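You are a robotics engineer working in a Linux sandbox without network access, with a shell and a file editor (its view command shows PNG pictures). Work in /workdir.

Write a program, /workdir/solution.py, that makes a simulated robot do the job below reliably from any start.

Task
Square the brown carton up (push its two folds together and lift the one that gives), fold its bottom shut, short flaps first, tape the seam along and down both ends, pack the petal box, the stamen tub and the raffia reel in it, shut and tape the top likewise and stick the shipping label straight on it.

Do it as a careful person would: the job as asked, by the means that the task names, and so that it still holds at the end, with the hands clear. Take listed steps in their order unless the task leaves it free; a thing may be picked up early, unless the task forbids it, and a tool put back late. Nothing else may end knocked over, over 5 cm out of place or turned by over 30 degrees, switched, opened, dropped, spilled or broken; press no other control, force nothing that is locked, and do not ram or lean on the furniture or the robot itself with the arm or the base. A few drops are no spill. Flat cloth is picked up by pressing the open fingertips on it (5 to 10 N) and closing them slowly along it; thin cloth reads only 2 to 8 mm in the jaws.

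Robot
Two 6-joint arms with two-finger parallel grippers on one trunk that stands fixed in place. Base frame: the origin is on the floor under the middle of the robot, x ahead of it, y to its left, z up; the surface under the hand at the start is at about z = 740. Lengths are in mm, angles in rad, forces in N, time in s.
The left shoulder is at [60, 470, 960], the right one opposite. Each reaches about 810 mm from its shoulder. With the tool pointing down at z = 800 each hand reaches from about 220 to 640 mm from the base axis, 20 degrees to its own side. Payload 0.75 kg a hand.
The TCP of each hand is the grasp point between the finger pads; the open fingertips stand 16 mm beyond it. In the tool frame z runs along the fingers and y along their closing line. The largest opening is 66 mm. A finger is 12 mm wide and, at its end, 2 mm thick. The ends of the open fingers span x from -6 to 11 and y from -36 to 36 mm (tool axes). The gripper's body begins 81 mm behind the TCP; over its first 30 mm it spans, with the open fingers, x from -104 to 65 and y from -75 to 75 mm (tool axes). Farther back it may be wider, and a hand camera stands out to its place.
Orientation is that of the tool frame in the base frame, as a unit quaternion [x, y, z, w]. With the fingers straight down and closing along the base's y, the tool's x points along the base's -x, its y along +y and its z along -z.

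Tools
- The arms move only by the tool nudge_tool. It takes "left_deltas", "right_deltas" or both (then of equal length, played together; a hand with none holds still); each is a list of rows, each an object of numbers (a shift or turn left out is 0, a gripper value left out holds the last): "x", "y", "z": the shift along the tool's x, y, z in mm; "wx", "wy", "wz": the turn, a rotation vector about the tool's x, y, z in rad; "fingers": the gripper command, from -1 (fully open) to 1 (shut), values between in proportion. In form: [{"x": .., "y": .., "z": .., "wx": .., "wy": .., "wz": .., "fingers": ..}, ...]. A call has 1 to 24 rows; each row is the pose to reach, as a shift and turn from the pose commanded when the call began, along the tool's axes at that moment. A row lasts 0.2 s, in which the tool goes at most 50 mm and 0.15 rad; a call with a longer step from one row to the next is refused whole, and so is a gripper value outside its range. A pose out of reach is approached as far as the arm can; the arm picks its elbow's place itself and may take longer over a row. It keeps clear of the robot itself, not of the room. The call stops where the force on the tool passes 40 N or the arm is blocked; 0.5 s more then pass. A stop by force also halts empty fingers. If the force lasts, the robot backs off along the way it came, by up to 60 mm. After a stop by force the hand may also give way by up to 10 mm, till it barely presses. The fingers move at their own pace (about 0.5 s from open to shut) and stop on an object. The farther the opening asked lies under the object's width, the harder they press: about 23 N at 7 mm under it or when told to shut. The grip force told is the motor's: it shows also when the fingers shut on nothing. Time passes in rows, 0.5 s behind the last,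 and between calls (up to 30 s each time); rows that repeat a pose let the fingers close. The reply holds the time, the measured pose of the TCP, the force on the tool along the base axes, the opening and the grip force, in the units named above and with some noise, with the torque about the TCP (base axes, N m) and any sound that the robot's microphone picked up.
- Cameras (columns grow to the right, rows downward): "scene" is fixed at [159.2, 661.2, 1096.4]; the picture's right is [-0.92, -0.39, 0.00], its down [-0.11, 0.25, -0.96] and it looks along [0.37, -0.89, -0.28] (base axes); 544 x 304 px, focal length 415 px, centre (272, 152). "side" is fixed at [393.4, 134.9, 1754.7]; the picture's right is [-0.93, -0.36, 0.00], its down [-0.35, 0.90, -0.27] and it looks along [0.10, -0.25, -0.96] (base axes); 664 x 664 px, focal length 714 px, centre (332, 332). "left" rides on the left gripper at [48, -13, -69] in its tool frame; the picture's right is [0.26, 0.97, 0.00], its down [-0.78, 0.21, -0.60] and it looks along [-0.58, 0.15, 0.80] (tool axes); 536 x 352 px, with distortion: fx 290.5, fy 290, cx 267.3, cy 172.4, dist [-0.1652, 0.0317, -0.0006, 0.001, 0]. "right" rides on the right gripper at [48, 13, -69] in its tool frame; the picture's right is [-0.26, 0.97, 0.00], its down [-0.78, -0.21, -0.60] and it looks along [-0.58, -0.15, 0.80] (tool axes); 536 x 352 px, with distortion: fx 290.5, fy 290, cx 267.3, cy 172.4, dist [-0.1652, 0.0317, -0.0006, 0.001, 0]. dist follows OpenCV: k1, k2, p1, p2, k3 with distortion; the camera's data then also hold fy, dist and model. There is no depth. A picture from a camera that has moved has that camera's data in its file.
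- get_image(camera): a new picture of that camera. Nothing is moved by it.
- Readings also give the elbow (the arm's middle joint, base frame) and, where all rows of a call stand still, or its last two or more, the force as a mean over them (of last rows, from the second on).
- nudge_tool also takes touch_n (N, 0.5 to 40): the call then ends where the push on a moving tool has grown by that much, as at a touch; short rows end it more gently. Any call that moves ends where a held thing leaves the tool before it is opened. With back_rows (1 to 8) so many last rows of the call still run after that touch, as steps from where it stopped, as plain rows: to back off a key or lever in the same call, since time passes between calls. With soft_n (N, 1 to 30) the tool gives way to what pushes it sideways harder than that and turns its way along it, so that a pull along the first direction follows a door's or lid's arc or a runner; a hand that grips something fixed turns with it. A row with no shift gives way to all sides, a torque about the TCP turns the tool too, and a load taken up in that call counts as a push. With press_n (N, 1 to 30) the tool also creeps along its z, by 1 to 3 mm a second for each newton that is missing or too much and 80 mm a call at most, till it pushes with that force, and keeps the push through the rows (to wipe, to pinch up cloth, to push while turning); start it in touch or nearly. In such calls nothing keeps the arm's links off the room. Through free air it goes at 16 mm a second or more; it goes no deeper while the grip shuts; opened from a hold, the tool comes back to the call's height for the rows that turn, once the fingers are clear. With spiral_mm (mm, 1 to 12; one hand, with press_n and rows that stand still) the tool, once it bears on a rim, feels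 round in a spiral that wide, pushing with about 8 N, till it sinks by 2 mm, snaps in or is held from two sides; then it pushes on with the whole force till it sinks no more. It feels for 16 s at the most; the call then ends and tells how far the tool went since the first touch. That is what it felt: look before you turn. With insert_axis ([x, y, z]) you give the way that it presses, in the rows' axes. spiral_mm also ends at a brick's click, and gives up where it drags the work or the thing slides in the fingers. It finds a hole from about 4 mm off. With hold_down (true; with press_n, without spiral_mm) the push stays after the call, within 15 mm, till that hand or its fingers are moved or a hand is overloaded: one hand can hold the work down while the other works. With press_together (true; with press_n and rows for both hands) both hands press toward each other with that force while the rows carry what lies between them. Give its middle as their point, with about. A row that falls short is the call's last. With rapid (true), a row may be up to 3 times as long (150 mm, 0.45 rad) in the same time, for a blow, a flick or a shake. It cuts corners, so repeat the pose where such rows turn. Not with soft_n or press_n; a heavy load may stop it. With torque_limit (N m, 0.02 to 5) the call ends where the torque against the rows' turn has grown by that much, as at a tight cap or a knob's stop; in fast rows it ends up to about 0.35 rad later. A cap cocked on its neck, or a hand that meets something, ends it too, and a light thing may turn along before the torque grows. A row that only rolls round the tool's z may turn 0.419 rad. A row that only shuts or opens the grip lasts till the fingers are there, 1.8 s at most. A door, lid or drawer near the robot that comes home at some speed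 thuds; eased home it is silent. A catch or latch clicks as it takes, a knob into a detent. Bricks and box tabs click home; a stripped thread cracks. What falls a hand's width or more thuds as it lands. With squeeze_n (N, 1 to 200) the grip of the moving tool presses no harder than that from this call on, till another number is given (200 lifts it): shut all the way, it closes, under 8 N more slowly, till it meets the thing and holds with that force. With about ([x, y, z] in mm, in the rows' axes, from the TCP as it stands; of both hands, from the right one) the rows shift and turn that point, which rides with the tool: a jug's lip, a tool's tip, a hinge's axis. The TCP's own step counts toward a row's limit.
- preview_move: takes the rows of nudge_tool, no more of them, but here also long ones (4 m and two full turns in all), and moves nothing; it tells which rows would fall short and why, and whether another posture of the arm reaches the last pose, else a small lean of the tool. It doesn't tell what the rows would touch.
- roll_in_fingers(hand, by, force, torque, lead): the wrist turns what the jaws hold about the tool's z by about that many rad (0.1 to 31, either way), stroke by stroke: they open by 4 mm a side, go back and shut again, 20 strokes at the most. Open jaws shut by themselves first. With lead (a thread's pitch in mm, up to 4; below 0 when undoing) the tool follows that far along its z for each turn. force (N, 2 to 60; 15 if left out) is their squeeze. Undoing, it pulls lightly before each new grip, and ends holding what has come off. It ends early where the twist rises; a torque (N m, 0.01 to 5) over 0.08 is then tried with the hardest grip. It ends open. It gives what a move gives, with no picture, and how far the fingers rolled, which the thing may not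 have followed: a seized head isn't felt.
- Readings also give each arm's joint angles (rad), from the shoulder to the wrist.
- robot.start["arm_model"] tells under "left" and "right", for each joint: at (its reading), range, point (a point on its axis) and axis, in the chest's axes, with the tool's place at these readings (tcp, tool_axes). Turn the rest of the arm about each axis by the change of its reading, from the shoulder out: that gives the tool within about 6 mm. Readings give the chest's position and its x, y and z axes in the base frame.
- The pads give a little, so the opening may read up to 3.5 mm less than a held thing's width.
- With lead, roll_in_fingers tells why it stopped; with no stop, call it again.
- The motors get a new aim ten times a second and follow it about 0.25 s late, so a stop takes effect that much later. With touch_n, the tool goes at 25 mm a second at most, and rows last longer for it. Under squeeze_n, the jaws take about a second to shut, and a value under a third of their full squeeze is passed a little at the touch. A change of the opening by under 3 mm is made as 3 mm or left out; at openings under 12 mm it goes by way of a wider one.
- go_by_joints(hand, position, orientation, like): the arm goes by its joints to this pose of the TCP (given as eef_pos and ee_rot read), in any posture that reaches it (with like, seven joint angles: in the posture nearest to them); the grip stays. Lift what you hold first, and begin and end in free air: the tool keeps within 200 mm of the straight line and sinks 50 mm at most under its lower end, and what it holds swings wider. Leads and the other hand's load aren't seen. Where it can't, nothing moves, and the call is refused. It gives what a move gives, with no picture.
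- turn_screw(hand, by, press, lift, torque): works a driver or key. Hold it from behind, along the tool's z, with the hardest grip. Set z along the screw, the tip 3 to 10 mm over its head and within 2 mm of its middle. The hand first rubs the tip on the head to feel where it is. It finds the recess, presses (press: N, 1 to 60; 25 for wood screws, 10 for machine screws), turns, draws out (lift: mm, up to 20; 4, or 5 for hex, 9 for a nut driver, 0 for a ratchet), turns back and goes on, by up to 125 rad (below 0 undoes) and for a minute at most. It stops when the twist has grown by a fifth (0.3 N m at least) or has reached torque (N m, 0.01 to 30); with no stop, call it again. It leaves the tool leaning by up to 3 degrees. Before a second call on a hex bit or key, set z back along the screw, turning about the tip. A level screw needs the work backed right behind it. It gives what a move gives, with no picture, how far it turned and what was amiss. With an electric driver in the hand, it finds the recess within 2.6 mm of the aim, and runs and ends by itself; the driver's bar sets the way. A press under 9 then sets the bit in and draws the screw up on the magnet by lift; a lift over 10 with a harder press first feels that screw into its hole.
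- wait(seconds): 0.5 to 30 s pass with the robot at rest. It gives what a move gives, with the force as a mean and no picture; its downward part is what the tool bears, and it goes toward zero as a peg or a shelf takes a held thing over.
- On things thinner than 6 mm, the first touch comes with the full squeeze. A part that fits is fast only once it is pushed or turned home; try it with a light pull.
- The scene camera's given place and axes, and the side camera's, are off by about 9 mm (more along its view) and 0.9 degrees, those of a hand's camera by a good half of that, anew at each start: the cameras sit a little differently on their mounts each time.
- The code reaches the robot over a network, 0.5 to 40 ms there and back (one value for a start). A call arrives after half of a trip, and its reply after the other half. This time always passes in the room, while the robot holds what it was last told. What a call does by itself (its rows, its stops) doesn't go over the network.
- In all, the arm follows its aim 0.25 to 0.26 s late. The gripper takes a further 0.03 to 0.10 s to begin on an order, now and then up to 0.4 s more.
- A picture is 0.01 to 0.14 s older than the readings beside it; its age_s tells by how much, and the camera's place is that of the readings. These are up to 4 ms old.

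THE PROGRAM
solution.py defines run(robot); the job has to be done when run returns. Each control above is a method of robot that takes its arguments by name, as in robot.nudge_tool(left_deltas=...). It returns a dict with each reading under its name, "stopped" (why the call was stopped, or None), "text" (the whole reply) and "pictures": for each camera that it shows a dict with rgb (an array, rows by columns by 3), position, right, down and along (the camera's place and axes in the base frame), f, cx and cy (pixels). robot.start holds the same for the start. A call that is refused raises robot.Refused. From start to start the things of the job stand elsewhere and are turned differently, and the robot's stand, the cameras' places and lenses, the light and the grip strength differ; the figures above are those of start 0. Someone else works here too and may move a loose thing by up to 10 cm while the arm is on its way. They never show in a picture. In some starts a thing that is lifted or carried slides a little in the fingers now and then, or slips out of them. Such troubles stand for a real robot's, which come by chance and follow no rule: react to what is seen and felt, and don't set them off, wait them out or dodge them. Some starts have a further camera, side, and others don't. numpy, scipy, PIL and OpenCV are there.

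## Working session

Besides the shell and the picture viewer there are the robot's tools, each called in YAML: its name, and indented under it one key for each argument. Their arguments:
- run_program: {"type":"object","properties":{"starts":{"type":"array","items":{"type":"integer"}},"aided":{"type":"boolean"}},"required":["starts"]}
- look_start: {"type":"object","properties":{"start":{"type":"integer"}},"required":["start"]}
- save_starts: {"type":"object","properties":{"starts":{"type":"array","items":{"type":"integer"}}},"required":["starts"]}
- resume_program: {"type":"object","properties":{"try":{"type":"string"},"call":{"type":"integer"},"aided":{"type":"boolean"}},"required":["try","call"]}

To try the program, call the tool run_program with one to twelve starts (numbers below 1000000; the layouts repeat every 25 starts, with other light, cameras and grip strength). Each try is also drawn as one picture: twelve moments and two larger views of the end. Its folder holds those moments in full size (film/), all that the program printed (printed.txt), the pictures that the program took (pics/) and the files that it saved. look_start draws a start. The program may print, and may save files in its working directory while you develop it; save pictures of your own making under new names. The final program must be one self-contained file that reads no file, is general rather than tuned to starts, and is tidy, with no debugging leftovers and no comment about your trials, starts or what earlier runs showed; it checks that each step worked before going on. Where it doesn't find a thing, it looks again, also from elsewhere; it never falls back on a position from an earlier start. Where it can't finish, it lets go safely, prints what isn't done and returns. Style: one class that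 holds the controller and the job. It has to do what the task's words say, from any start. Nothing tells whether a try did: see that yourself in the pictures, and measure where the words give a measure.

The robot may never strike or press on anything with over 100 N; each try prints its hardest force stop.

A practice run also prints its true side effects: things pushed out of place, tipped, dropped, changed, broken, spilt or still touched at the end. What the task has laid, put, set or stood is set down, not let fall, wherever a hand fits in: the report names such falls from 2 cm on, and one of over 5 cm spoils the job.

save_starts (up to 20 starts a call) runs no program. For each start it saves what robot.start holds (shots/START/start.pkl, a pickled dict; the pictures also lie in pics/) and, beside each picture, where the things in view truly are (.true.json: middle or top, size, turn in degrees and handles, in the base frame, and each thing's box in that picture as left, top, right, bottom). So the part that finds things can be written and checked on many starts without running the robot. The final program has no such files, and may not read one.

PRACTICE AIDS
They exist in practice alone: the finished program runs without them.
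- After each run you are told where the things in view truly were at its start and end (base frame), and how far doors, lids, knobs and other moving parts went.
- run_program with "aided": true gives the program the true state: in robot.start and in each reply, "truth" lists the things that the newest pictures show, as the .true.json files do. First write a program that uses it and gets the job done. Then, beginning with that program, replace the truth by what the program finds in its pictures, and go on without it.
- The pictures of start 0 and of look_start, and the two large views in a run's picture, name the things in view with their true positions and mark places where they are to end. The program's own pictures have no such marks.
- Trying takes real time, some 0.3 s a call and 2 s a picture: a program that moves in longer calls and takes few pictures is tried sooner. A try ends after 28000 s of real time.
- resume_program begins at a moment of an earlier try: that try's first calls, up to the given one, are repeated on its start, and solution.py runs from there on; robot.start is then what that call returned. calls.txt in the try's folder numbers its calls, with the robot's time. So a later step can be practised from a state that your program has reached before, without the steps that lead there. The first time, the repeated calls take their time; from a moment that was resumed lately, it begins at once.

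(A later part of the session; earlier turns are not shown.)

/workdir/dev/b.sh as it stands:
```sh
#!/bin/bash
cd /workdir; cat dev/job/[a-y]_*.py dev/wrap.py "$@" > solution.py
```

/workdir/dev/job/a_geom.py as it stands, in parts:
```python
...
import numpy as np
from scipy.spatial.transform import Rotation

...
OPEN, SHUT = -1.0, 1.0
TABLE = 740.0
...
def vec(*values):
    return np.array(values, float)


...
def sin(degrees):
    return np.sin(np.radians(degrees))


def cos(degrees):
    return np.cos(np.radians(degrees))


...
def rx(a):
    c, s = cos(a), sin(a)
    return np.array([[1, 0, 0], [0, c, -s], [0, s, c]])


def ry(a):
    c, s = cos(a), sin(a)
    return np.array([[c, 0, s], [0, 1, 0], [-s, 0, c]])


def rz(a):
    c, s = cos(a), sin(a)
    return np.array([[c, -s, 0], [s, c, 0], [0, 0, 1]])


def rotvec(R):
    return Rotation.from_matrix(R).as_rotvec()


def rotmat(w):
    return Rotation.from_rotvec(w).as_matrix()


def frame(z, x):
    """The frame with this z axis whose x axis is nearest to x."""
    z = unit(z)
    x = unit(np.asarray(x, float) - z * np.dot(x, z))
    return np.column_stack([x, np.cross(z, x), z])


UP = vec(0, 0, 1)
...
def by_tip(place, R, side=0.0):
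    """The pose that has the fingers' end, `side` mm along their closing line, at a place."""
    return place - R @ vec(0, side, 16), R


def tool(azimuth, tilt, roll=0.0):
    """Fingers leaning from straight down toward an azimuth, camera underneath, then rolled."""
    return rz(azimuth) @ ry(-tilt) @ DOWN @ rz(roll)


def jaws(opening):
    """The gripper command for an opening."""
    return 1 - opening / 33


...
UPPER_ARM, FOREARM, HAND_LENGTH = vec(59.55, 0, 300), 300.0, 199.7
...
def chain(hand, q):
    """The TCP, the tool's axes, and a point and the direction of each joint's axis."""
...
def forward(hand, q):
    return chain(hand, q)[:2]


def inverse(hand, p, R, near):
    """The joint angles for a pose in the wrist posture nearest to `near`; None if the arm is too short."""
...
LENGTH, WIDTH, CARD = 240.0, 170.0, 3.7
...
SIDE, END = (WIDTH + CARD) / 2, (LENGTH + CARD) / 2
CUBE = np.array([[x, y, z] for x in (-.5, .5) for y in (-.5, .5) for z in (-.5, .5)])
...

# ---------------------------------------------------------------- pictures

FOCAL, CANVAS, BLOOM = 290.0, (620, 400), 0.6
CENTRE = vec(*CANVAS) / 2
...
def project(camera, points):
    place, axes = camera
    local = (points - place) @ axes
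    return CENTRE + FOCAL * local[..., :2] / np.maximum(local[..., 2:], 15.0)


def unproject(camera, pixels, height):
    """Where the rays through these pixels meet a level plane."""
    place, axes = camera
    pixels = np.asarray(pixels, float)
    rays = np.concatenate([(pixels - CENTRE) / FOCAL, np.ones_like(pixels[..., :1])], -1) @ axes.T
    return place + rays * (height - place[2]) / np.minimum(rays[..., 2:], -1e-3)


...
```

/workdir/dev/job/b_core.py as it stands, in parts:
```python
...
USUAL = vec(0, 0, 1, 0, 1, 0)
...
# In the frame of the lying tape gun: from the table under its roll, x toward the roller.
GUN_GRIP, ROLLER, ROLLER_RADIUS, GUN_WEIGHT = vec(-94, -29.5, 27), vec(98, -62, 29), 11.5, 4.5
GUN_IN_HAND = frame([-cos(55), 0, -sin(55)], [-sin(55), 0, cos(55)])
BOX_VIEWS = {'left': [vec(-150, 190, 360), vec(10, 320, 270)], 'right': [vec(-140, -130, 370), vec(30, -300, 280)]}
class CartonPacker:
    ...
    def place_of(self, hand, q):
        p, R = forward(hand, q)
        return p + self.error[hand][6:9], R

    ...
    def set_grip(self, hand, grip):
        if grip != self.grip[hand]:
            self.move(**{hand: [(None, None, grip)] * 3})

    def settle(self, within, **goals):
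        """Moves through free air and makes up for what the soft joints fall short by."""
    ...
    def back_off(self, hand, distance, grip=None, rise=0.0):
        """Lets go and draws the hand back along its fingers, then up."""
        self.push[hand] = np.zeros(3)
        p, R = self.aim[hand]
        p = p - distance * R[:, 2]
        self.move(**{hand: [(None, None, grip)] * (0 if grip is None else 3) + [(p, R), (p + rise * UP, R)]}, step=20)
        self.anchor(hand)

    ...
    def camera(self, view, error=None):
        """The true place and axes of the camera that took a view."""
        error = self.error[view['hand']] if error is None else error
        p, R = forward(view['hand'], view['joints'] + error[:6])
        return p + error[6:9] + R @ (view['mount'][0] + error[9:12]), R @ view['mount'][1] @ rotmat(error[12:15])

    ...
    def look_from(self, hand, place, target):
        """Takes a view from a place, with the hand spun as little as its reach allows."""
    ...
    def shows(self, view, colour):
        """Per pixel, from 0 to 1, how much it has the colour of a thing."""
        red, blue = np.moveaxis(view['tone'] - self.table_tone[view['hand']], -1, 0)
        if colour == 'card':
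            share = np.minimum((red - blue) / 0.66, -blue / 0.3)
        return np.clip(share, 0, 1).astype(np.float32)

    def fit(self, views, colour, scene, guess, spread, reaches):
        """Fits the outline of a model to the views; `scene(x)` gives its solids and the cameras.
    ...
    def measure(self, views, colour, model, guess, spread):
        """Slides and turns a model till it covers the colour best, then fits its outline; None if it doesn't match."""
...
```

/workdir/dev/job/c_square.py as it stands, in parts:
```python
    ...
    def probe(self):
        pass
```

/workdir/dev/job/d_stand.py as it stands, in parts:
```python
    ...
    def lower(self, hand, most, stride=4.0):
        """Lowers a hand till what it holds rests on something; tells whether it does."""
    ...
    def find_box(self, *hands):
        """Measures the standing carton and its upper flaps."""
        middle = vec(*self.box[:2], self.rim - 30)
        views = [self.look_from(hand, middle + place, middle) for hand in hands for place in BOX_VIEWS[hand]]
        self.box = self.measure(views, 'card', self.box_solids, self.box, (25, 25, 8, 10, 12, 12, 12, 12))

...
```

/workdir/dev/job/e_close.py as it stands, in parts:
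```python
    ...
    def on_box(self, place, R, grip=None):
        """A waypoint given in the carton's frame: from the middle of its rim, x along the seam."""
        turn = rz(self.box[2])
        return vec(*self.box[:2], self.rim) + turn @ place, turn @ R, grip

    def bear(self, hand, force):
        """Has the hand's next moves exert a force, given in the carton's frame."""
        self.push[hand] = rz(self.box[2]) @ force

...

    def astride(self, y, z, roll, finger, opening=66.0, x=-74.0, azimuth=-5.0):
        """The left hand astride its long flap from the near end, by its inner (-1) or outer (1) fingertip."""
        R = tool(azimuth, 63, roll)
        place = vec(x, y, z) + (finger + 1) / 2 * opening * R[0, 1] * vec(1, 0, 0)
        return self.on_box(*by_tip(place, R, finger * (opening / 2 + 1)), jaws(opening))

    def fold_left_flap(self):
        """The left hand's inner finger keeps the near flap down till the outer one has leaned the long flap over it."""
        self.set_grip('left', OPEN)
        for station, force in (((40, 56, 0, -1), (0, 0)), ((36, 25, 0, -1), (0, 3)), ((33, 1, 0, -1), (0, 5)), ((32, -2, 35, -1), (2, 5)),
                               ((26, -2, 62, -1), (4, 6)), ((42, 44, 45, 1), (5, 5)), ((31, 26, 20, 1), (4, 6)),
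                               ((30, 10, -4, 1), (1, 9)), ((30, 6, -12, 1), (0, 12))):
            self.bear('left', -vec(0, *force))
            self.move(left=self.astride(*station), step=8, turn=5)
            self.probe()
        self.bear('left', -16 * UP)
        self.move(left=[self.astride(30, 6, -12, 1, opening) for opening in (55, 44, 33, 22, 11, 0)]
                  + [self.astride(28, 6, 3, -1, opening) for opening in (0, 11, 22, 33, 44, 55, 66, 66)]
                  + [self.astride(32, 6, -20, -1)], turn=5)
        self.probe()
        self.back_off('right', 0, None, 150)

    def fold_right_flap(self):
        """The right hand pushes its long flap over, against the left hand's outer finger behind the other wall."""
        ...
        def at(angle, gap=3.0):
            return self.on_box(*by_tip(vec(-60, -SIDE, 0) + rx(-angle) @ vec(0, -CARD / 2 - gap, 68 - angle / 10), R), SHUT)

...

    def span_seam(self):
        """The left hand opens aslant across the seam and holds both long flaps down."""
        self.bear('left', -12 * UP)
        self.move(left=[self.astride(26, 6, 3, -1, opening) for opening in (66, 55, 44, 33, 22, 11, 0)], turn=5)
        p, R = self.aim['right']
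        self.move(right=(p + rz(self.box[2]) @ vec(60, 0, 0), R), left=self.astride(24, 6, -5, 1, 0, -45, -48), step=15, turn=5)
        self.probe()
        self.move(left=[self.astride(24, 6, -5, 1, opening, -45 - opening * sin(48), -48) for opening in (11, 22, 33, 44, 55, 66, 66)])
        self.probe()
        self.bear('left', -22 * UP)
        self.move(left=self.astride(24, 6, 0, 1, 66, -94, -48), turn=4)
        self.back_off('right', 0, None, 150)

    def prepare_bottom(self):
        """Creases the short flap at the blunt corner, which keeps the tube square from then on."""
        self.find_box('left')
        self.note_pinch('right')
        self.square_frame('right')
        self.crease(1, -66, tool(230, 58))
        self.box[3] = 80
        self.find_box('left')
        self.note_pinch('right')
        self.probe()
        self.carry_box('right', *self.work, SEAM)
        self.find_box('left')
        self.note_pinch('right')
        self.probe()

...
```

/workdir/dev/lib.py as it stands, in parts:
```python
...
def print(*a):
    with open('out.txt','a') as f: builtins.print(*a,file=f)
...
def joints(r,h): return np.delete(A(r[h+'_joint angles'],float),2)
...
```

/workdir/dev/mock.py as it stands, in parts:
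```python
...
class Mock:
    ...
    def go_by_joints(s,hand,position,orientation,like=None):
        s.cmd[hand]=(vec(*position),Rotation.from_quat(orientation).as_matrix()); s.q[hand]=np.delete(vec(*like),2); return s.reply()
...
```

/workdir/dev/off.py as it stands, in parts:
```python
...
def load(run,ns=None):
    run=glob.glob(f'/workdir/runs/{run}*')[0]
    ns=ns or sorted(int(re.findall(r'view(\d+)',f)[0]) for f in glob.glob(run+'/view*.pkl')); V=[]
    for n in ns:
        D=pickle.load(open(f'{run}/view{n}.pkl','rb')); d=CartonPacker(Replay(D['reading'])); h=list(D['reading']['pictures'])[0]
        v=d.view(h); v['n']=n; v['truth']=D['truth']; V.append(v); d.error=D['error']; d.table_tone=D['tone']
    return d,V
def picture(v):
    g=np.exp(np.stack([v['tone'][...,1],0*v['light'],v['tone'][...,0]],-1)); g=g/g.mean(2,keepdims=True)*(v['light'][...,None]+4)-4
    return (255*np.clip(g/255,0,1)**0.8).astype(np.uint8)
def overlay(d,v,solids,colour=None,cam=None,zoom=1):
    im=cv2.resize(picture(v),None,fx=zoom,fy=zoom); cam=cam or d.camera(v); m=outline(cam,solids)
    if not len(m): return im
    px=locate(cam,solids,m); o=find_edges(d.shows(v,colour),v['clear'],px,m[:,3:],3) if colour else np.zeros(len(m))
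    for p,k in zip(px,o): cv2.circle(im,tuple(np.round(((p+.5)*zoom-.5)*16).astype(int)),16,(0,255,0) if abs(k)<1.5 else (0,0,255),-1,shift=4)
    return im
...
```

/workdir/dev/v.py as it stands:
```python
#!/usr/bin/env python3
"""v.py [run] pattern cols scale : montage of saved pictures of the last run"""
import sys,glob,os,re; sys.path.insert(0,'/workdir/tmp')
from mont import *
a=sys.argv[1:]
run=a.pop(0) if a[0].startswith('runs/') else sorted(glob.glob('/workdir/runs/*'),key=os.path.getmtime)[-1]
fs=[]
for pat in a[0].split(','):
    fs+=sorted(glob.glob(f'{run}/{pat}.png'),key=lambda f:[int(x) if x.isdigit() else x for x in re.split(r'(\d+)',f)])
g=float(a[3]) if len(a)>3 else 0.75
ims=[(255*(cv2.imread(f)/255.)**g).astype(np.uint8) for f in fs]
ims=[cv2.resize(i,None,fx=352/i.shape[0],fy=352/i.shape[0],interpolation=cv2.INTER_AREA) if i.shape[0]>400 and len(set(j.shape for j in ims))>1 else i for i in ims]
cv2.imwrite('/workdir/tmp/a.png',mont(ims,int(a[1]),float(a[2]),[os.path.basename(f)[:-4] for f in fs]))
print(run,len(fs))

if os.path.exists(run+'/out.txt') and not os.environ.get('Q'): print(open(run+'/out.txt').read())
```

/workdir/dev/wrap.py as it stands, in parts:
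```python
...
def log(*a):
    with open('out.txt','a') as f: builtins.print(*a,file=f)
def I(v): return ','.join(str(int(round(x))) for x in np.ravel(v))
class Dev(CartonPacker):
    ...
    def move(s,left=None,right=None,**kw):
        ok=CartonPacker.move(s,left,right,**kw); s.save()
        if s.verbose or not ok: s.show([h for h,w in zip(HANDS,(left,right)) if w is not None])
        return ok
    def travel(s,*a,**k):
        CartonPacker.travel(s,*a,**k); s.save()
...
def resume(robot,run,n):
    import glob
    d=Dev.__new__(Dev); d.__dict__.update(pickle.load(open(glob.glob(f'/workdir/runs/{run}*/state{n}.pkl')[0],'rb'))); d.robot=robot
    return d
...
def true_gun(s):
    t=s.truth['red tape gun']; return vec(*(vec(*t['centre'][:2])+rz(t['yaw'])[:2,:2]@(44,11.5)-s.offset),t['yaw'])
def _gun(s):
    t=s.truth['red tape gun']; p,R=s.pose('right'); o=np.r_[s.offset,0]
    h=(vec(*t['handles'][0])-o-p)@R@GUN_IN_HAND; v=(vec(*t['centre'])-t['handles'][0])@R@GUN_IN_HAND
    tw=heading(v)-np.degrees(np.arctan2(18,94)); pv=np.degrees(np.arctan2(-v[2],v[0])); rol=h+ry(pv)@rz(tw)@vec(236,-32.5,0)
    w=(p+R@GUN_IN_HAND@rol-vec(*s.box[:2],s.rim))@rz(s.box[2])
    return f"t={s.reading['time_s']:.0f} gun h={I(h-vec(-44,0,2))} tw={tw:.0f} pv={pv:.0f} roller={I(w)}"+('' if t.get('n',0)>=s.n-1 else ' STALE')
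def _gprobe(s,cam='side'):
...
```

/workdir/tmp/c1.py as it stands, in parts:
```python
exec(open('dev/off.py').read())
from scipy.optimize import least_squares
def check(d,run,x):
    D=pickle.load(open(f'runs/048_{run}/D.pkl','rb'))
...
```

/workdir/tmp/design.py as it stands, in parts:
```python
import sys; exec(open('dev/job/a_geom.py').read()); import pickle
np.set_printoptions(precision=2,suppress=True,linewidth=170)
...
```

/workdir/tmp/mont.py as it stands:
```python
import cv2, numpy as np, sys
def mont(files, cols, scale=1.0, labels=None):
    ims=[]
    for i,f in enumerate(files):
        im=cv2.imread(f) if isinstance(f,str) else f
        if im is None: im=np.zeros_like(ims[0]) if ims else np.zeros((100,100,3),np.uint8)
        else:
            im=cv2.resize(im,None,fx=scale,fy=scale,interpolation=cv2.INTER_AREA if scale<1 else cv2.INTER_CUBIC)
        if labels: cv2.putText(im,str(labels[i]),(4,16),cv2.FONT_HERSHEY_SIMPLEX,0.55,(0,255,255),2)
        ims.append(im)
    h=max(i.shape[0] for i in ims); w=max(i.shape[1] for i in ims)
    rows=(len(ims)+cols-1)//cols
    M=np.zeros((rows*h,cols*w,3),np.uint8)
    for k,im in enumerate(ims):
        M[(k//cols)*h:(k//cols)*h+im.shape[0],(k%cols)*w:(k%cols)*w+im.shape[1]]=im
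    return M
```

```bash
cd /workdir; cat > dev/f4.py <<'E'
def main(robot):
    d=resume(robot,'070_start9',317)
    q=d.joints['right'].copy(); q[1]-=0.4; q[2]+=0.4; q[4]=0.5; q[3]=1.0; q[5]=1.3
    d.travel('right',*d.place_of('right',q),q)
    p0,R0=d.command['right']; q=inverse('right',p0,R0,q)
    def pose(a,m):
        qq=q.copy(); qq[4]=0; p,R=forward('right',qq); w=p-HAND_LENGTH*R[:,2]; ax=chain('right',qq)[3]
        R=rotmat(np.radians(a)*ax[4]+np.radians(m)*np.cross(ax[3],ax[4]))@R
        return w+HAND_LENGTH*R[:,2],R
    for step in (8,4,2):
      for m in (0,0.3,0.7,1.5,3,-0.7,-1.5,-3):
        o=''
        for ph in np.arange(8)/8:
            A=[a for a in np.arange(24+ph*step,-22,-step) if abs(a)<=max(2*step,9)]; A=[22,16]+A+[-20,-27]
            D=[dict(zip(('x','y','z','wx','wy','wz'),map(float,(*(p-p0)@R0,*rotvec(R0.T@R))))) for p,R in (pose(a,m) for a in A)]
            t=robot.preview_move(right_deltas=D)['text']; o+='.' if 'every' in t else 'J' if 'joint' in t else 'X'
        log(step,m,o)
E
dev/b.sh dev/f4.py
```

```text
(no output)
```

resume_program:
  try: "070_start9"
  call: 317
  aided: true

```text
start 9: the program ran to its end; ended at 310 s after 193 calls; force stops 0; side effects: carton front bottom is still touched; tape gun is still touched; picture: runs/072_start9/film.png
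truly, at the start (base frame, mm): brown carton middle [433.0, -36.0, 742.0], turned -104.0 degrees; petal box middle [319.0, 286.0, 760.0], turned -106.0 degrees; brown carton inside top [390.0, -25.0, 828.0], turned -104.0 degrees; stamen tub middle [453.0, 343.0, 769.0], turned -90.0 degrees; raffia reel middle [442.0, 235.0, 765.0], turned -84.0 degrees; shipping label middle [560.0, 308.0, 815.0], turned -118.0 degrees; brown carton left bottom flap middle [354.0, 19.0, 749.0], turned to 0.0 degrees (shut 90.0, open 0.0); brown carton front bottom flap middle [342.0, -14.0, 742.0], turned to 0.0 degrees (shut 90.0, open 0.0); brown carton left wall middle [441.0, -2.0, 749.0], turned to 2.0 degrees (shut 90.0, open 0.0); brown carton back bottom flap middle [302.0, -179.0, 752.0], turned to 0.0 degrees (shut 90.0, open 0.0); brown carton back wall middle [393.0, -201.0, 752.0], turned to 178.0 degrees (shut 90.0, open 0.0); brown carton left top flap middle [529.0, -23.0, 749.0], turned to 0.0 degrees (shut 90.0, open 0.0); brown carton front top flap middle [524.0, -58.0, 742.0], turned to 0.0 degrees (shut 90.0, open 0.0); brown carton back top flap middle [484.0, -223.0, 752.0], turned to 0.0 degrees (shut 90.0, open 0.0); label feeder middle [583.0, 296.0, 777.0], turned -118.0 degrees; carton leaflet middle [776.0, -47.0, 873.0], turned -77.0 degrees
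truly, at the end (base frame, mm): brown carton middle [477.0, -64.0, 876.0], turned 166.0 degrees; petal box middle [319.0, 286.0, 760.0], turned -106.0 degrees; brown carton inside top [456.0, -148.0, 921.0], turned 166.0 degrees; stamen tub middle [453.0, 343.0, 769.0], turned -90.0 degrees; raffia reel middle [442.0, 235.0, 765.0], turned -84.0 degrees; shipping label middle [560.0, 308.0, 815.0], turned -118.0 degrees; brown carton right bottom flap middle [383.0, -128.0, 923.0], turned to 90.0 degrees (shut 90.0, open 0.0); brown carton right wall middle [341.0, -120.0, 876.0], turned to 92.1 degrees (shut 90.0, open 0.0); red tape gun middle [588.0, -300.0, 1222.0], turned -37.0 degrees; brown carton front bottom flap middle [467.0, -106.0, 927.0], turned to 90.3 degrees (shut 90.0, open 0.0); brown carton back bottom flap middle [450.0, -200.0, 953.0], turned to 52.7 degrees (shut 90.0, open 0.0); brown carton right top flap middle [341.0, -120.0, 786.0], turned to 0.4 degrees (shut 90.0, open 0.0); brown carton back wall middle [442.0, -234.0, 876.0], turned to 87.9 degrees (shut 90.0, open 0.0); brown carton left bottom flap middle [536.0, -169.0, 923.0], turned to 90.0 degrees (shut 90.0, open 0.0); brown carton front top flap middle [476.0, -67.0, 783.0], turned to 4.6 degrees (shut 90.0, open 0.0); brown carton back top flap middle [442.0, -236.0, 783.0], turned to -2.4 degrees (shut 90.0, open 0.0)
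truly, parts that move: brown carton left bottom flap turns from 90 (shut) to 0 (open) degrees: 0 at the start, 0 to 90 on the way, 90 at the end; brown carton front bottom flap turns from 90 (shut) to 0 (open) degrees: 0 at the start, 0 to 90.3 on the way, 90.3 at the end; brown carton left wall turns from 90 (shut) to 0 (open) degrees: 2 at the start, 2 to 2 on the way, 2 at the end; brown carton back bottom flap turns from 90 (shut) to 0 (open) degrees: 0 at the start, 0 to 52.7 on the way, 52.7 at the end; brown carton back wall turns from 90 (shut) to 0 (open) degrees: 178 at the start, 87.9 to 178 on the way, 87.9 at the end; brown carton left top flap turns from 90 (shut) to 0 (open) degrees: 0 at the start, 0 to 0 on the way, 0 at the end; brown carton front top flap turns from 90 (shut) to 0 (open) degrees: 0 at the start, 0 to 5.5 on the way, 4.6 at the end; brown carton back top flap turns from 90 (shut) to 0 (open) degrees: 0 at the start, -3.3 to 0 on the way, -2.4 at the end
```

```bash
cd /workdir; cat runs/072*/out.txt
```

```text
8 0 ........
8 0.3 .......X
8 0.7 XXXXXXXX
8 1.5 XXXXXXXX
8 3 XXXXXXXX
8 -0.7 ........
8 -1.5 XXXXXXXX
8 -3 XJXXXXJX
4 0 ........
4 0.3 ....X...
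4 0.7 XXXXXXXX
4 1.5 XXXXXXXX
4 3 JJJJJJJJ
4 -0.7 X...X...
4 -1.5 XXXXXXXX
4 -3 JJJXXJJX
2 0 ........
2 0.3 ........
2 0.7 XXXXX.XX
2 1.5 XXXXXXXX
2 3 JXXXXXXJ
2 -0.7 XXXXXXX.
2 -1.5 XXXXXXXX
2 -3 XJJJJXXX
```

```bash
cd /workdir
python3 - <<'E'
s=open('dev/job/a_geom.py').read()
s=s.replace('''

# ---------------------------------------------------------------- pictures''','''

def drum(x, y, radius, low, high):
    return np.array([[x + radius * cos(a), y + radius * sin(a), z] for a in range(0, 360, 15) for z in (low, high)])


def block(low, high):
    """A box with as many vertices as a drum."""
    return np.tile(np.add(low, high) / 2 + CUBE * np.subtract(high, low), (6, 1))


def placed(solids, x, y, yaw):
    return vec(x, y, TABLE) + np.asarray(solids) @ rz(yaw).T


# ---------------------------------------------------------------- pictures''')
open('dev/job/a_geom.py','w').write(s)
s=open('dev/job/b_core.py').read()
s=s.replace('''        return np.clip(share, 0, 1)''','''        elif colour == 'gun':
            share = red - blue - 0.35
        return np.clip(share, 0, 1)''')
open('dev/job/b_core.py','w').write(s)
E
cat > tmp/t7.py <<'E'
exec(open('/workdir/dev/off.py').read())
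d,V=load('070_start9')
def model(x):
    r,lo,hi,hx0,hx1,hy,hw,hz0,hz1,tx,ty=x[3:]
    tape=np.tile([[a,b,z] for a,b in ((-10,-45),(30,-20),(tx,ty+8),(tx,ty-8)) for z in (lo,hi)],(6,1))
    return placed([drum(0,0,r,lo,hi),block((hx0,hy-hw,hz0),(hx1,hy+hw,hz1)),tape],*x[:3])
g=np.r_[589.5,-471.6,9,51,5,53,-198,-78,-29.5,11,15,43,92,-62]
x,doubt,h,m=d.fit(V,'gun',lambda x:(model(x),[d.camera(v) for v in V]),g,np.r_[10,10,4,[4]*11],(14,10,8,5,4,3))
print(x,doubt,h,m)
cv2.imwrite('tmp/a.png',mont([overlay(d,v,model(x),'gun',zoom=1.5) for v in V],2,1))
E
python3 tmp/t7.py
```

```text
[ 589.6 -467.9    9.    52.8    7.9   54.3 -198.   -77.7  -27.5    9.5   16.5   45.8   93.   -58.5] [0.8 0.5 0.6 0.5 2.2 1.1 4.  3.9 1.3 0.4 3.6 2.  3.8 2. ] 110 58
```

View /workdir/tmp/a.png

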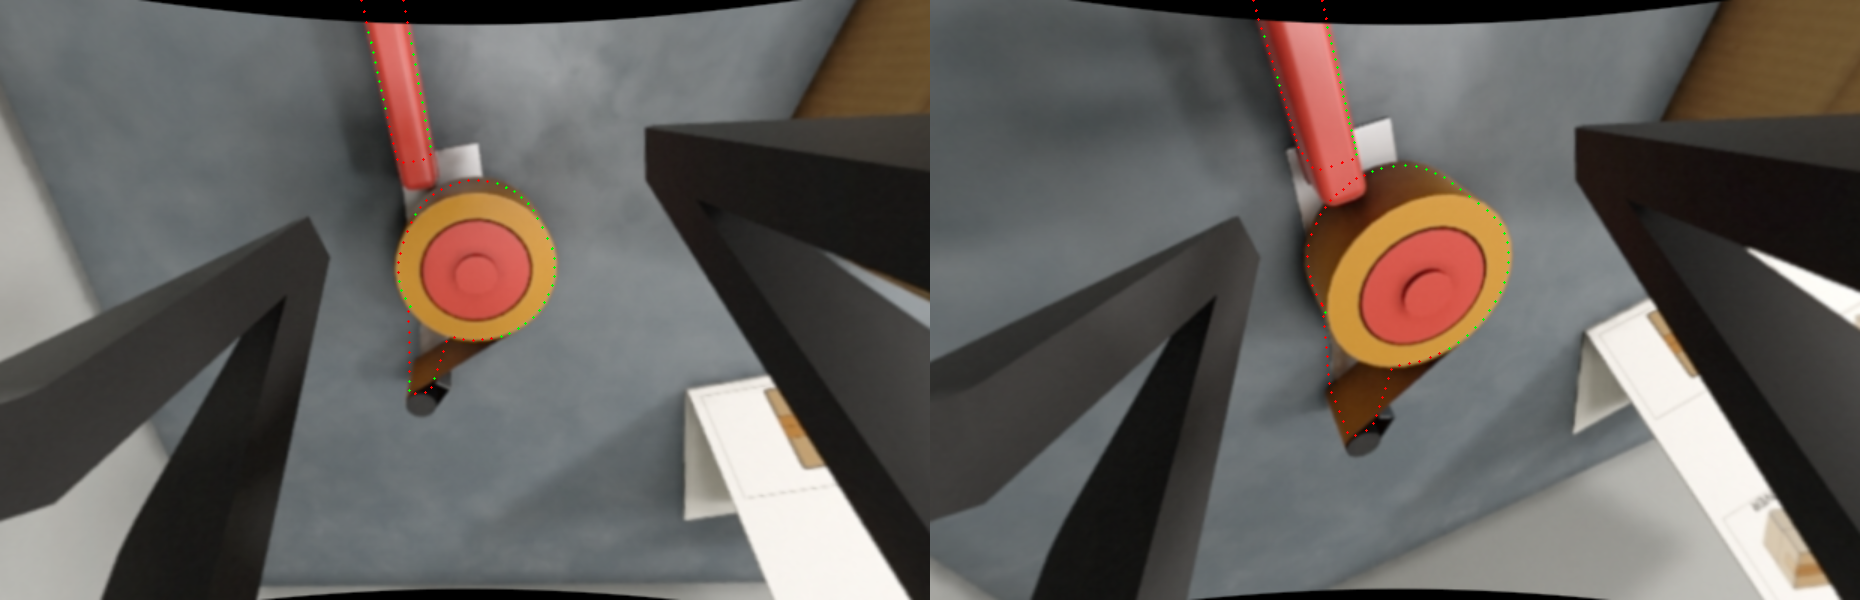

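```bash
cd /workdir; cat > tmp/t7.py <<'E'
exec(open('/workdir/dev/off.py').read())
d,V=load('070_start9')
def model(x):
    r,lo,hi,hx0,hx1,hy,hw,hz0,hz1,tx,ty=x[3:]
    tape=np.tile([[a,b,z] for a,b in ((36,36),(38,34),(tx,ty+1),(tx-1,ty)) for z in (lo,hi)],(6,1))
    return placed([drum(0,0,r,lo,hi),block((hx0,hy-hw,hz0),(hx1,hy+hw,hz1)),tape],*x[:3])
g=np.r_[589.5,-468,9,52,5,53,-198,-64,-28,10,15,43,88,-68]
x,doubt,h,m=d.fit(V,'gun',lambda x:(model(x),[d.camera(v) for v in V]),g,np.r_[10,10,4,[4]*9,8,8],(14,10,8,5,4,3))
print(x,doubt,h,m)
for v,px in zip(V,((422,404),(434,440))):
    print([I((unproject(d.camera(v),vec(*px)/1.5,TABLE+z)-vec(*x[:2],TABLE))@rz(x[2])) for z in (50,54,58)])
cv2.imwrite('tmp/a.png',mont([overlay(d,v,model(x),'gun',zoom=1.5)[:,300:650] for v in V],2,1))
E
python3 tmp/t7.py
```

```text
[ 589.6 -468.4    8.9   53.1    8.1   54.5 -198.   -62.2  -27.1    9.4   16.1   46.2   94.1  -69.3] [0.7 0.4 0.4 0.4 2.3 1.  4.  1.4 0.9 0.4 3.3 1.8 2.  1.1] 139 43
['109,-59,50', '105,-58,54', '102,-57,58']
['110,-57,50', '104,-58,54', '98,-58,58']
```

```bash
cd /workdir; python3 - <<'E'
s=open('dev/job/e_close.py').read()
a=s.index("    def astride"); b=s.index("    def fold_left_flap")
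s=s[:a]+'''    def astride(self, y, z, roll, finger, opening=66.0):
        """The left hand astride its long flap from the near end, by its inner (-1) or outer (1) fingertip."""
        R = tool(-5, 63, roll)
        place = vec(-74, y, z) + (finger + 1) / 2 * opening * R[0, 1] * vec(1, 0, 0)
        return self.on_box(*by_tip(place, R, finger * (opening / 2 + 1)), jaws(opening))

'''+s[b:]
a=s.index("    def span_seam"); b=s.index("    def prepare_bottom")
s=s[:a]+'''    def span_seam(self):
        """The left hand opens across the seam and holds both long flaps down."""
        self.bear('left', -14 * UP)
        self.move(left=[self.astride(28, 6, 4, -1, opening) for opening in (66, 55, 44, 33, 22, 11, 0, 0)]
                  + [self.astride(30, 6, -8, 1, opening) for opening in (0, 11, 22, 33, 44, 56, 56)], turn=5)
        self.probe()
        self.bear('left', -24 * UP)
        self.move(left=self.astride(29, 6, 0, 1, 56), turn=4)
        self.back_off('right', 0, None, 150)
        self.box[4:] = 90

'''+s[b:]
s=s.replace("vec(-60, -SIDE, 0)","vec(-42, -SIDE, 0)")
open('dev/job/e_close.py','w').write(s)
s=open('dev/job/b_core.py').read()
s=s.replace("vec(-94, -29.5, 27), vec(98, -62, 29)","vec(-92, -27.3, 27), vec(101, -58, 29)")
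s=s.replace("GUN_IN_HAND =","""GUN = [drum(0, 0, 53, 7, 54), block((-198, -37, 16), (-62, -17.5, 46)),
       block((-1, -59, 7), (1, 59, 54)) @ rz(29).T + (65, -17, 0)]
GUN_IN_HAND =""")
s=s.replace("from scipy","from scipy")
open('dev/job/b_core.py','w').write(s)
s=open('dev/job/a_geom.py').read()
s=s.replace("from scipy.spatial","from scipy.optimize import least_squares\nfrom scipy.spatial")
open('dev/job/a_geom.py','w').write(s)
E
sed -i 's/@(44,11.5)-s.offset/@(44,14.7)-s.offset/; s/h-vec(-44,0,2)/h-vec(-46,-5.4,2)/; s/@vec(236,-32.5,0)/@vec(239,-25.3,0)/' dev/wrap.py
cat > dev/job/f_tape.py <<'E'

    # ------------------------------------------------------------ taping

    def find_gun(self):
        target = placed([-90, 0, 30], *self.gun)
        views = [self.look_from('right', target + place, target) for place in (vec(-90, 0, 300), vec(-90, -90, 230))]
        self.gun = self.measure(views, 'gun', lambda at: placed(GUN, *at), self.gun, (30, 30, 10))

    def gun_grip(self, pitch=0.0, rise=0.0):
        """The right hand's pose at the handle of the gun where it lies."""
        return placed(GUN_GRIP + rise * UP, *self.gun), rz(self.gun[2]) @ ry(pitch) @ GUN_IN_HAND.T

    def roller_at(self, x, z, lean, yaw=0.0, y=0.0):
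        """The right hand's pose that has the roller at a place on the carton, the handle leaning toward its near end."""
        axes = rz(yaw) @ rx(-2) @ frame([0, -1, 0], [sin(lean), 0, -cos(lean)])
        return self.on_box(vec(x, y, z) - axes @ (ROLLER - GUN_GRIP + vec(self.creep, 0, 0)), axes @ GUN_IN_HAND.T)

    def carry_way(self):
        """The way of the gun from its place on the table to beside the carton's far end; its handle stays on the camera."""
        def hanging(place, share, pitch):
            return place, rz(self.gun[2] + share * (self.box[2] - 90 - self.gun[2])) @ ry(pitch) @ GUN_IN_HAND.T

        return [self.gun_grip(24, 90), self.gun_grip(38, 190), hanging(vec(440, -490, 1010), 0.45, 50),
                hanging(vec(480, -450, 1050), 0.9, 68), self.roller_at(END + 45, -20, 10, y=-210)]

    def take_gun(self):
        p, R = self.gun_grip(22)
        self.travel('right', p + 110 * UP, R)
        self.settle(2, right=(p + 45 * UP, R, OPEN))
        self.move(right=(p, R), step=15)
        self.set_grip('right', SHUT)
        self.creep = 8.0
        self.push['right'] = GUN_WEIGHT * UP

    def dead_point(self, x, z):
        """The gun's lean and yaw at which the right wrist is straight while the roller is at a place."""
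        def bend(angles):
            p, R, _ = self.roller_at(x, z, *angles)
            q = inverse('right', p - self.error['right'][6:9], R, USUAL)
            return np.cross(chain('right', q)[3][3], R[:, 2])

        return least_squares(bend, (45.0, 10.0), bounds=((15, -60), (75, 60)), diff_step=1e-3).x

    def flip_wrist(self, x, z):
        """Swings the gun about its lifted roller so that the wrist bends through its dead point, which rows cannot pass."""
        lean, yaw = self.dead_point(x, z)
        self.move(right=self.roller_at(x, z, lean, yaw + 8), turn=4)
        self.gprobe()
        self.travel('right', *self.roller_at(x, z, lean, yaw - 8)[:2], self.joints['right'] * vec(1, 1, 1, 1, -1, 1))
        self.gprobe()
        self.move(right=self.roller_at(x, z, lean), turn=4)
        return lean

    def steady_carton(self):
        """The left hand leaves the seam and presses on the carton from the side."""
        p, R, _ = self.on_box(*by_tip(vec(-10, 60, 6), tool(-100, 40)))
        self.back_off('left', 50, None, 60)
        self.travel('left', p + rz(self.box[2]) @ vec(0, 60, 70), R)
        self.settle(2, left=(p + 25 * UP, R, SHUT))
        self.bear('left', -14 * UP)
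        self.move(left=(p, R), step=10)

    def lay_tape(self):
        wall, top, down = END + CARD / 2 + ROLLER_RADIUS, CARD / 2 + ROLLER_RADIUS, -58
        self.move(right=self.carry_way() + [self.roller_at(wall + 25, down, 8, y=-100)], step=30)
        self.settle(2, right=self.roller_at(wall + 20, down, 8))
        self.gprobe()
        self.move(right=self.roller_at(wall - 7, down, 8), step=6)
        self.gprobe()
        self.move(right=[self.roller_at(wall - 7, 0, 10), self.roller_at(wall - 7, top + 12, 14), self.roller_at(END - 4, top + 12, 18)], step=8)
        self.gprobe()
        self.lower('right', 36)
        self.creep += (self.aim['right'][0] - self.roller_at(END - 4, top, 18)[0])[2] / cos(18)
        log('creep', self.creep)
        self.gprobe()
        self.move(right=[self.roller_at(END - 4, top - 6, 18), self.roller_at(50, top - 6, 18)], step=8)
        self.gprobe()
        self.steady_carton()
        self.gprobe()
        x = next(x for x in range(50, -100, -15) if self.dead_point(x, top + 10)[1] > 12)
        self.move(right=[self.roller_at(x, top - 6, 18), self.roller_at(x, top + 10, 18)], step=8)
        lean = self.flip_wrist(x, top + 10)
        log('flip', x, lean)
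        self.move(right=[self.roller_at(x, top - 6, lean), self.roller_at(-END + 8, top - 6, 46)], step=10)
        self.gprobe()
        self.move(right=[self.roller_at(-wall - 5, top - 6, 46), self.roller_at(-wall - 5, -5, 46), self.roller_at(-wall + 7, -12, 46)], step=6)
        self.gprobe()
        self.move(right=self.roller_at(-wall + 7, down, 46), step=8)
        self.gprobe()
        self.move(right=[self.roller_at(-wall - 25, down, 46), self.roller_at(-wall - 35, 50, 46)], step=12)
        self.gprobe()
E
cat > dev/f4.py <<'E'
def main(robot):
    d=resume(robot,'069_start9',274)
    d.fold_right_flap(); d.span_seam(); d.probe()
    d.find_box('right')
    d.gun=true_gun(d); d.find_gun(); log(true_gun(d))
    d.take_gun(); d.gprobe()
    d.lay_tape()
E
dev/b.sh dev/f4.py; python3 dev/mock.py 069_start9 274 | tail -9
```

```text
TRACE RuntimeError("a place is out of the left arm's reach") 
   main: d.lay_tape() 
   lay_tape: self.steady_carton() 
   steady_carton: self.travel('left', p + rz(self.box[2]) @ vec(0, 60, 70), R)
```

```bash
cd /workdir; sed -i 's/by_tip(vec(-10, 60, 6), tool(-100, 40))/by_tip(vec(-10, 56, 6), tool(-70, 48))/; s/@ vec(0, 60, 70), R)/@ vec(0, 30, 55), R)/' dev/job/f_tape.py; dev/b.sh dev/f4.py; python3 dev/mock.py 069_start9 274 | tail -9
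```

```text
mock ok
```

resume_program:
  try: "069_start9"
  call: 274
  aided: true

```text
start 9: the program ran to its end; ended at 353 s after 74 calls; force stops 0; side effects: carton front bottom is still touched; tape gun is still touched; picture: runs/073_start9/film.png
truly, at the start (base frame, mm): brown carton middle [433.0, -36.0, 742.0], turned -104.0 degrees; petal box middle [319.0, 286.0, 760.0], turned -106.0 degrees; brown carton inside top [390.0, -25.0, 828.0], turned -104.0 degrees; stamen tub middle [453.0, 343.0, 769.0], turned -90.0 degrees; raffia reel middle [442.0, 235.0, 765.0], turned -84.0 degrees; shipping label middle [560.0, 308.0, 815.0], turned -118.0 degrees; brown carton left bottom flap middle [354.0, 19.0, 749.0], turned to 0.0 degrees (shut 90.0, open 0.0); brown carton front bottom flap middle [342.0, -14.0, 742.0], turned to 0.0 degrees (shut 90.0, open 0.0); brown carton left wall middle [441.0, -2.0, 749.0], turned to 2.0 degrees (shut 90.0, open 0.0); brown carton back bottom flap middle [302.0, -179.0, 752.0], turned to 0.0 degrees (shut 90.0, open 0.0); brown carton back wall middle [393.0, -201.0, 752.0], turned to 178.0 degrees (shut 90.0, open 0.0); brown carton left top flap middle [529.0, -23.0, 749.0], turned to 0.0 degrees (shut 90.0, open 0.0); brown carton front top flap middle [524.0, -58.0, 742.0], turned to 0.0 degrees (shut 90.0, open 0.0); brown carton back top flap middle [484.0, -223.0, 752.0], turned to 0.0 degrees (shut 90.0, open 0.0); label feeder middle [583.0, 296.0, 777.0], turned -118.0 degrees; carton leaflet middle [776.0, -47.0, 873.0], turned -77.0 degrees
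truly, at the end (base frame, mm): brown carton middle [449.0, -67.0, 876.0], turned 163.0 degrees; petal box middle [319.0, 286.0, 760.0], turned -106.0 degrees; brown carton inside top [423.0, -150.0, 921.0], turned 163.0 degrees; stamen tub middle [453.0, 343.0, 769.0], turned -90.0 degrees; raffia reel middle [442.0, 235.0, 765.0], turned -84.0 degrees; shipping label middle [560.0, 308.0, 815.0], turned -118.0 degrees; brown carton front bottom flap middle [436.0, -108.0, 927.0], turned to 90.0 degrees (shut 90.0, open 0.0); red tape gun middle [186.0, -76.0, 1110.0], turned -19.0 degrees; brown carton right bottom flap middle [344.0, -127.0, 923.0], turned to 89.7 degrees (shut 90.0, open 0.0); brown carton back bottom flap middle [404.0, -189.0, 930.0], turned to 86.1 degrees (shut 90.0, open 0.0); brown carton left bottom flap middle [495.0, -171.0, 923.0], turned to 89.7 degrees (shut 90.0, open 0.0); brown carton right wall middle [303.0, -112.0, 876.0], turned to 87.8 degrees (shut 90.0, open 0.0); brown carton front top flap middle [449.0, -67.0, 783.0], turned to 0.3 degrees (shut 90.0, open 0.0); brown carton left wall middle [536.0, -185.0, 876.0], turned to 87.8 degrees (shut 90.0, open 0.0); brown carton back wall middle [391.0, -231.0, 876.0], turned to 92.2 degrees (shut 90.0, open 0.0); brown carton right top flap middle [304.0, -112.0, 786.0], turned to 0.4 degrees (shut 90.0, open 0.0)
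truly, parts that move: brown carton left bottom flap turns from 90 (shut) to 0 (open) degrees: 0 at the start, 0 to 93.8 on the way, 89.7 at the end; brown carton front bottom flap turns from 90 (shut) to 0 (open) degrees: 0 at the start, 0 to 90.3 on the way, 90 at the end; brown carton left wall turns from 90 (shut) to 0 (open) degrees: 2 at the start, 2 to 87.8 on the way, 87.8 at the end; brown carton back bottom flap turns from 90 (shut) to 0 (open) degrees: 0 at the start, -5.8 to 90.3 on the way, 86.1 at the end; brown carton back wall turns from 90 (shut) to 0 (open) degrees: 178 at the start, 92.2 to 178 on the way, 92.2 at the end; brown carton left top flap turns from 90 (shut) to 0 (open) degrees: 0 at the start, -0.3 to 0 on the way, -0.2 at the end; brown carton front top flap turns from 90 (shut) to 0 (open) degrees: 0 at the start, -0.7 to 0.4 on the way, 0.3 at the end; brown carton back top flap turns from 90 (shut) to 0 (open) degrees: 0 at the start, 0 to 2.2 on the way, 2.1 at the end
```

```bash
cd /workdir; python3 dev/v.py 'p3*' 5 0.5 | tail -40
```

```text
/workdir/runs/073_start9 13
[279] l p=354,-62,932 e=1,2,2 F=1,1,11 r p=355,-223,1005 e=0,0,0 F=-5,-7,-1 w 88 B 90 5 90 90 T -0 2 ? 0 (448,-67,876 163 90)
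[281] l p=354,-62,932 e=1,3,2 F=0,4,13 r p=363,-200,992 e=0,-2,0 F=-8,-10,2 w 88 B 90 28 90 90 T 0 1 ? 0 (449,-67,876 163 90)
[283] l p=354,-61,931 e=1,3,1 F=1,2,12 r p=369,-182,975 e=2,1,5 F=-2,-5,9 w 88 B 90 55 90 90 T 0 1 ? 0 (449,-67,876 163 90)
[285] l p=354,-62,932 e=1,3,2 F=2,-2,11 w=66.1 r p=368,-177,955 e=0,2,2 F=6,2,11 w 88 B 90 82 90 90 T 0 1 -0 0 (448,-67,876 163 90)
[287] l p=354,-62,932 e=1,2,2 F=2,-1,10 w=66.1 r p=369,-177,948 e=0,1,4 F=3,0,15 w 88 B 90 90 90 90 T -0 ? -0 0 (448,-68,876 163 90)
[289] l p=341,-124,947 e=3,2,3 F=0,10,12 r p=369,-177,949 e=0,1,4 F=0,-2,20 w 88 B 90 90 90 90 T -0 ? -0 0 (448,-68,876 163 90)
[292] l p=339,-126,944 e=1,1,3 F=-2,6,18 r p=366,-176,1094 e=0,0,0 F=0,1,-4 w 88 B 90 90 90 90 T -1 ? -0 0 (448,-68,876 163 90)
  seen card [ 420.9 -146.5  -18.    89.9   86.9   84.8   90.8   89.9] [ 0.3  0.4  0.3  0.4  1.7  1.7 10.5 12. ] 164 80
  seen gun [ 589.3 -468.8    8.8] [0.4 0.3 0.1] 143 52
[ 589.  -468.4    9. ]
[311] l p=340,-127,944 e=1,0,4 F=-1,2,21 r p=500,-509,765 e=-2,1,-2 F=2,0,6 w=21.8 t=304 gun h=5,-1,-15 tw=1 pv=-22 roller=375,-256,-158  -1 2 ? 0 (448,-68,876 163 90)
[317] l p=340,-127,944 e=1,0,4 F=0,1,20 r p=573,-187,1072 e=0,0,0 F=-4,-2,-3 w=21.8 t=316 gun h=14,3,16 tw=0 pv=1 roller=159,-13,-64  ? 2 ? 0 (448,-68,876 163 90)
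[319] l p=340,-127,944 e=1,0,4 F=0,1,20 r p=553,-184,1063 e=5,-6,-10 F=14,2,-2 w=21.8 t=317 gun h=13,2,16 tw=0 pv=1 roller=141,-18,-71  ? 2 ? 0 (448,-68,876 163 90)
[321] l p=340,-127,943 e=1,0,2 F=-1,0,20 r p=508,-165,1144 e=3,-1,-10 F=10,4,-1 w=21.8 t=321 gun h=12,2,17 tw=1 pv=1 roller=121,-12,13  -1 2 ? 0 (448,-68,876 163 90)
  lags [-7.4 -2.5]
creep 12.984023427965058
[325] l p=340,-127,943 e=1,0,2 F=-1,1,19 r p=504,-164,1146 e=0,0,0 F=-2,0,-9 w=21.8 t=323 gun h=13,3,17 tw=1 pv=2 roller=121,-11,14  -1 2 ? 0 (448,-68,876 163 90)
  TEXT 326 ['heard: rip']
[327] l p=340,-127,943 e=1,0,2 F=-1,1,20 r p=440,-144,1141 e=2,-1,1 F=8,4,0 w=21.8 t=326 gun h=12,3,17 tw=1 pv=2 roller=59,-11,12  -1 2 ? 0 (448,-68,876 163 90)
  TEXT 328 ['heard: snap, rip']
[334] l p=428,-75,945 e=0,3,1 F=6,-5,18 r p=438,-144,1143 e=0,-1,3 F=4,2,-1 w=21.8 t=334 gun h=13,2,17 tw=1 pv=1 roller=56,-11,12  -1 ? ? 0 (448,-68,876 163 90)
[337] l p=428,-75,944 e=0,3,0 F=3,-4,18 r p=302,-159,1089 e=1,-1,-3 F=7,4,-1 w=21.8 t=339 gun h=8,0,15 tw=0 pv=2 roller=35,-10,24  0 ? -0 0 (449,-67,876 163 90)
[339] l p=428,-75,946 e=0,3,2 F=4,-4,18 r p=307,-114,1093 e=0,1,1 F=-2,-6,-3 w=21.8 t=340 gun h=11,2,16 tw=0 pv=1 roller=34,-8,28  0 ? -0 0 (449,-67,876 163 90)
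flip 35 55.79395634656812
  TEXT 341 ['heard: rip, rip, rip']
[342] l p=428,-75,945 e=0,3,1 F=2,-2,18 r p=195,-64,1105 e=1,1,5 F=2,-6,-1 w=21.8 t=345 gun h=11,1,16 tw=0 pv=1 roller=-107,-8,20  0 ? ? 0 (449,-67,876 163 90)
[344] l p=428,-75,945 e=0,3,1 F=2,-2,18 r p=180,-59,1079 e=-1,1,-2 F=-1,6,-2 w=21.8 t=348 gun h=12,2,15 tw=-0 pv=1 roller=-130,-11,-12  0 ? ? 0 (449,-67,876 163 90)
[346] l p=428,-75,945 e=0,3,1 F=2,-1,17 r p=182,-61,1034 e=1,-1,0 F=-1,1,-1 w=21.8 t=349 gun h=12,3,16 tw=-0 pv=1 roller=-130,-12,-59  0 ? ? 0 (449,-67,876 163 90)
[348] l p=428,-75,945 e=0,3,1 F=2,-1,18 r p=140,-46,1140 e=-1,2,-2 F=1,1,-7 w=21.8 t=353 gun h=11,3,16 tw=-0 pv=1 roller=-175,-11,49  0 ? ? 0 (449,-67,876 163 90)
```

```bash
cd /workdir; python3 - <<'E'
import sys; sys.path.insert(0,'/workdir/tmp')
from mont import *
fs=[f'runs/073_start9/p{n}.png' for n in (324,326,333,338,341,343,345,347)]
ims=[(255*(cv2.imread(f)/255.)**.75).astype(np.uint8)[100:520,0:420] for f in fs]
cv2.imwrite('tmp/a.png',mont(ims,4,1.0,[f[-8:] for f in fs]))
E
```

```text
(no output)
```

View /workdir/tmp/a.png

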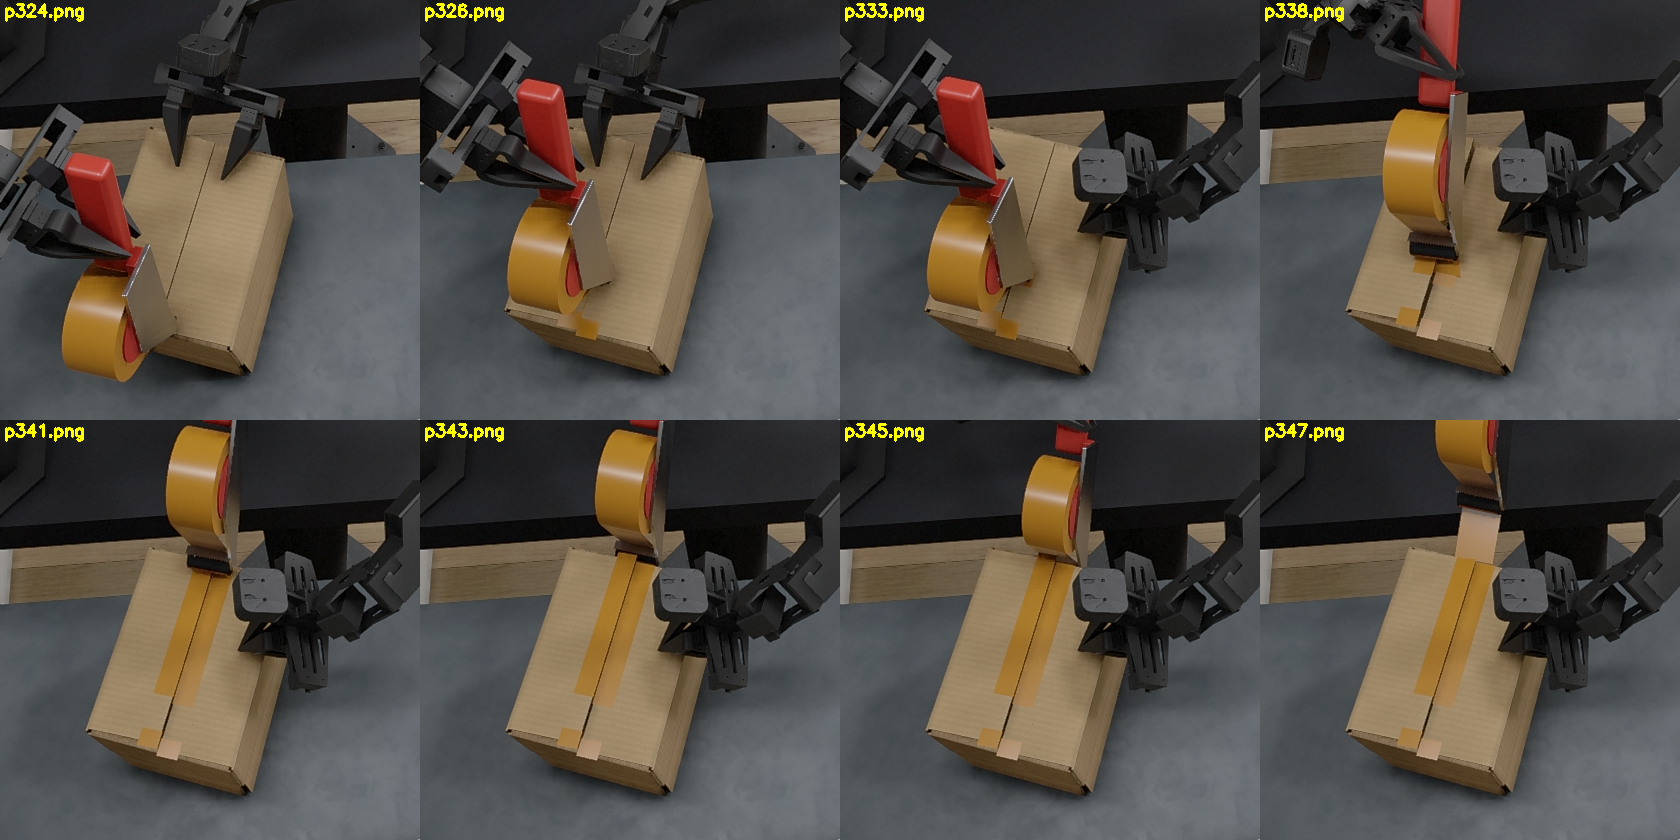

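```bash
cd /workdir; cat > tmp/t7.py <<'E'
exec(open('/workdir/dev/off.py').read())
d,V=load('073_start9'); V=V[2:]; d2,V2=load('070_start9'); V+=V2
g=vec(589.3,-468.6,8.85); ims=[]
for v in V:
  for z in (2,):
    X,Y=np.meshgrid(np.arange(-220,140,.5),np.arange(80,-100,-.5)); P=placed(np.stack([X,Y,0*X+z],-1),*g)
    px=project(d.camera(v),P).astype(np.float32); im=cv2.remap(picture(v),px[...,0],px[...,1],cv2.INTER_CUBIC); im=(255*(im/255.)**.7).astype(np.uint8)
    for x in range(-200,140,50): cv2.line(im,((x+220)*2,0),((x+220)*2,360),(255,255,0),1)
    for y in range(-75,80,25): cv2.line(im,(0,(80-y)*2),(720,(80-y)*2),(255,255,0),1)
    cv2.circle(im,((98+220)*2,(80+63)*2),23,(0,255,0),1); ims.append(im)
cv2.imwrite('tmp/a.png',mont(ims,2,1))
E
python3 tmp/t7.py
```

```text
(no output)
```

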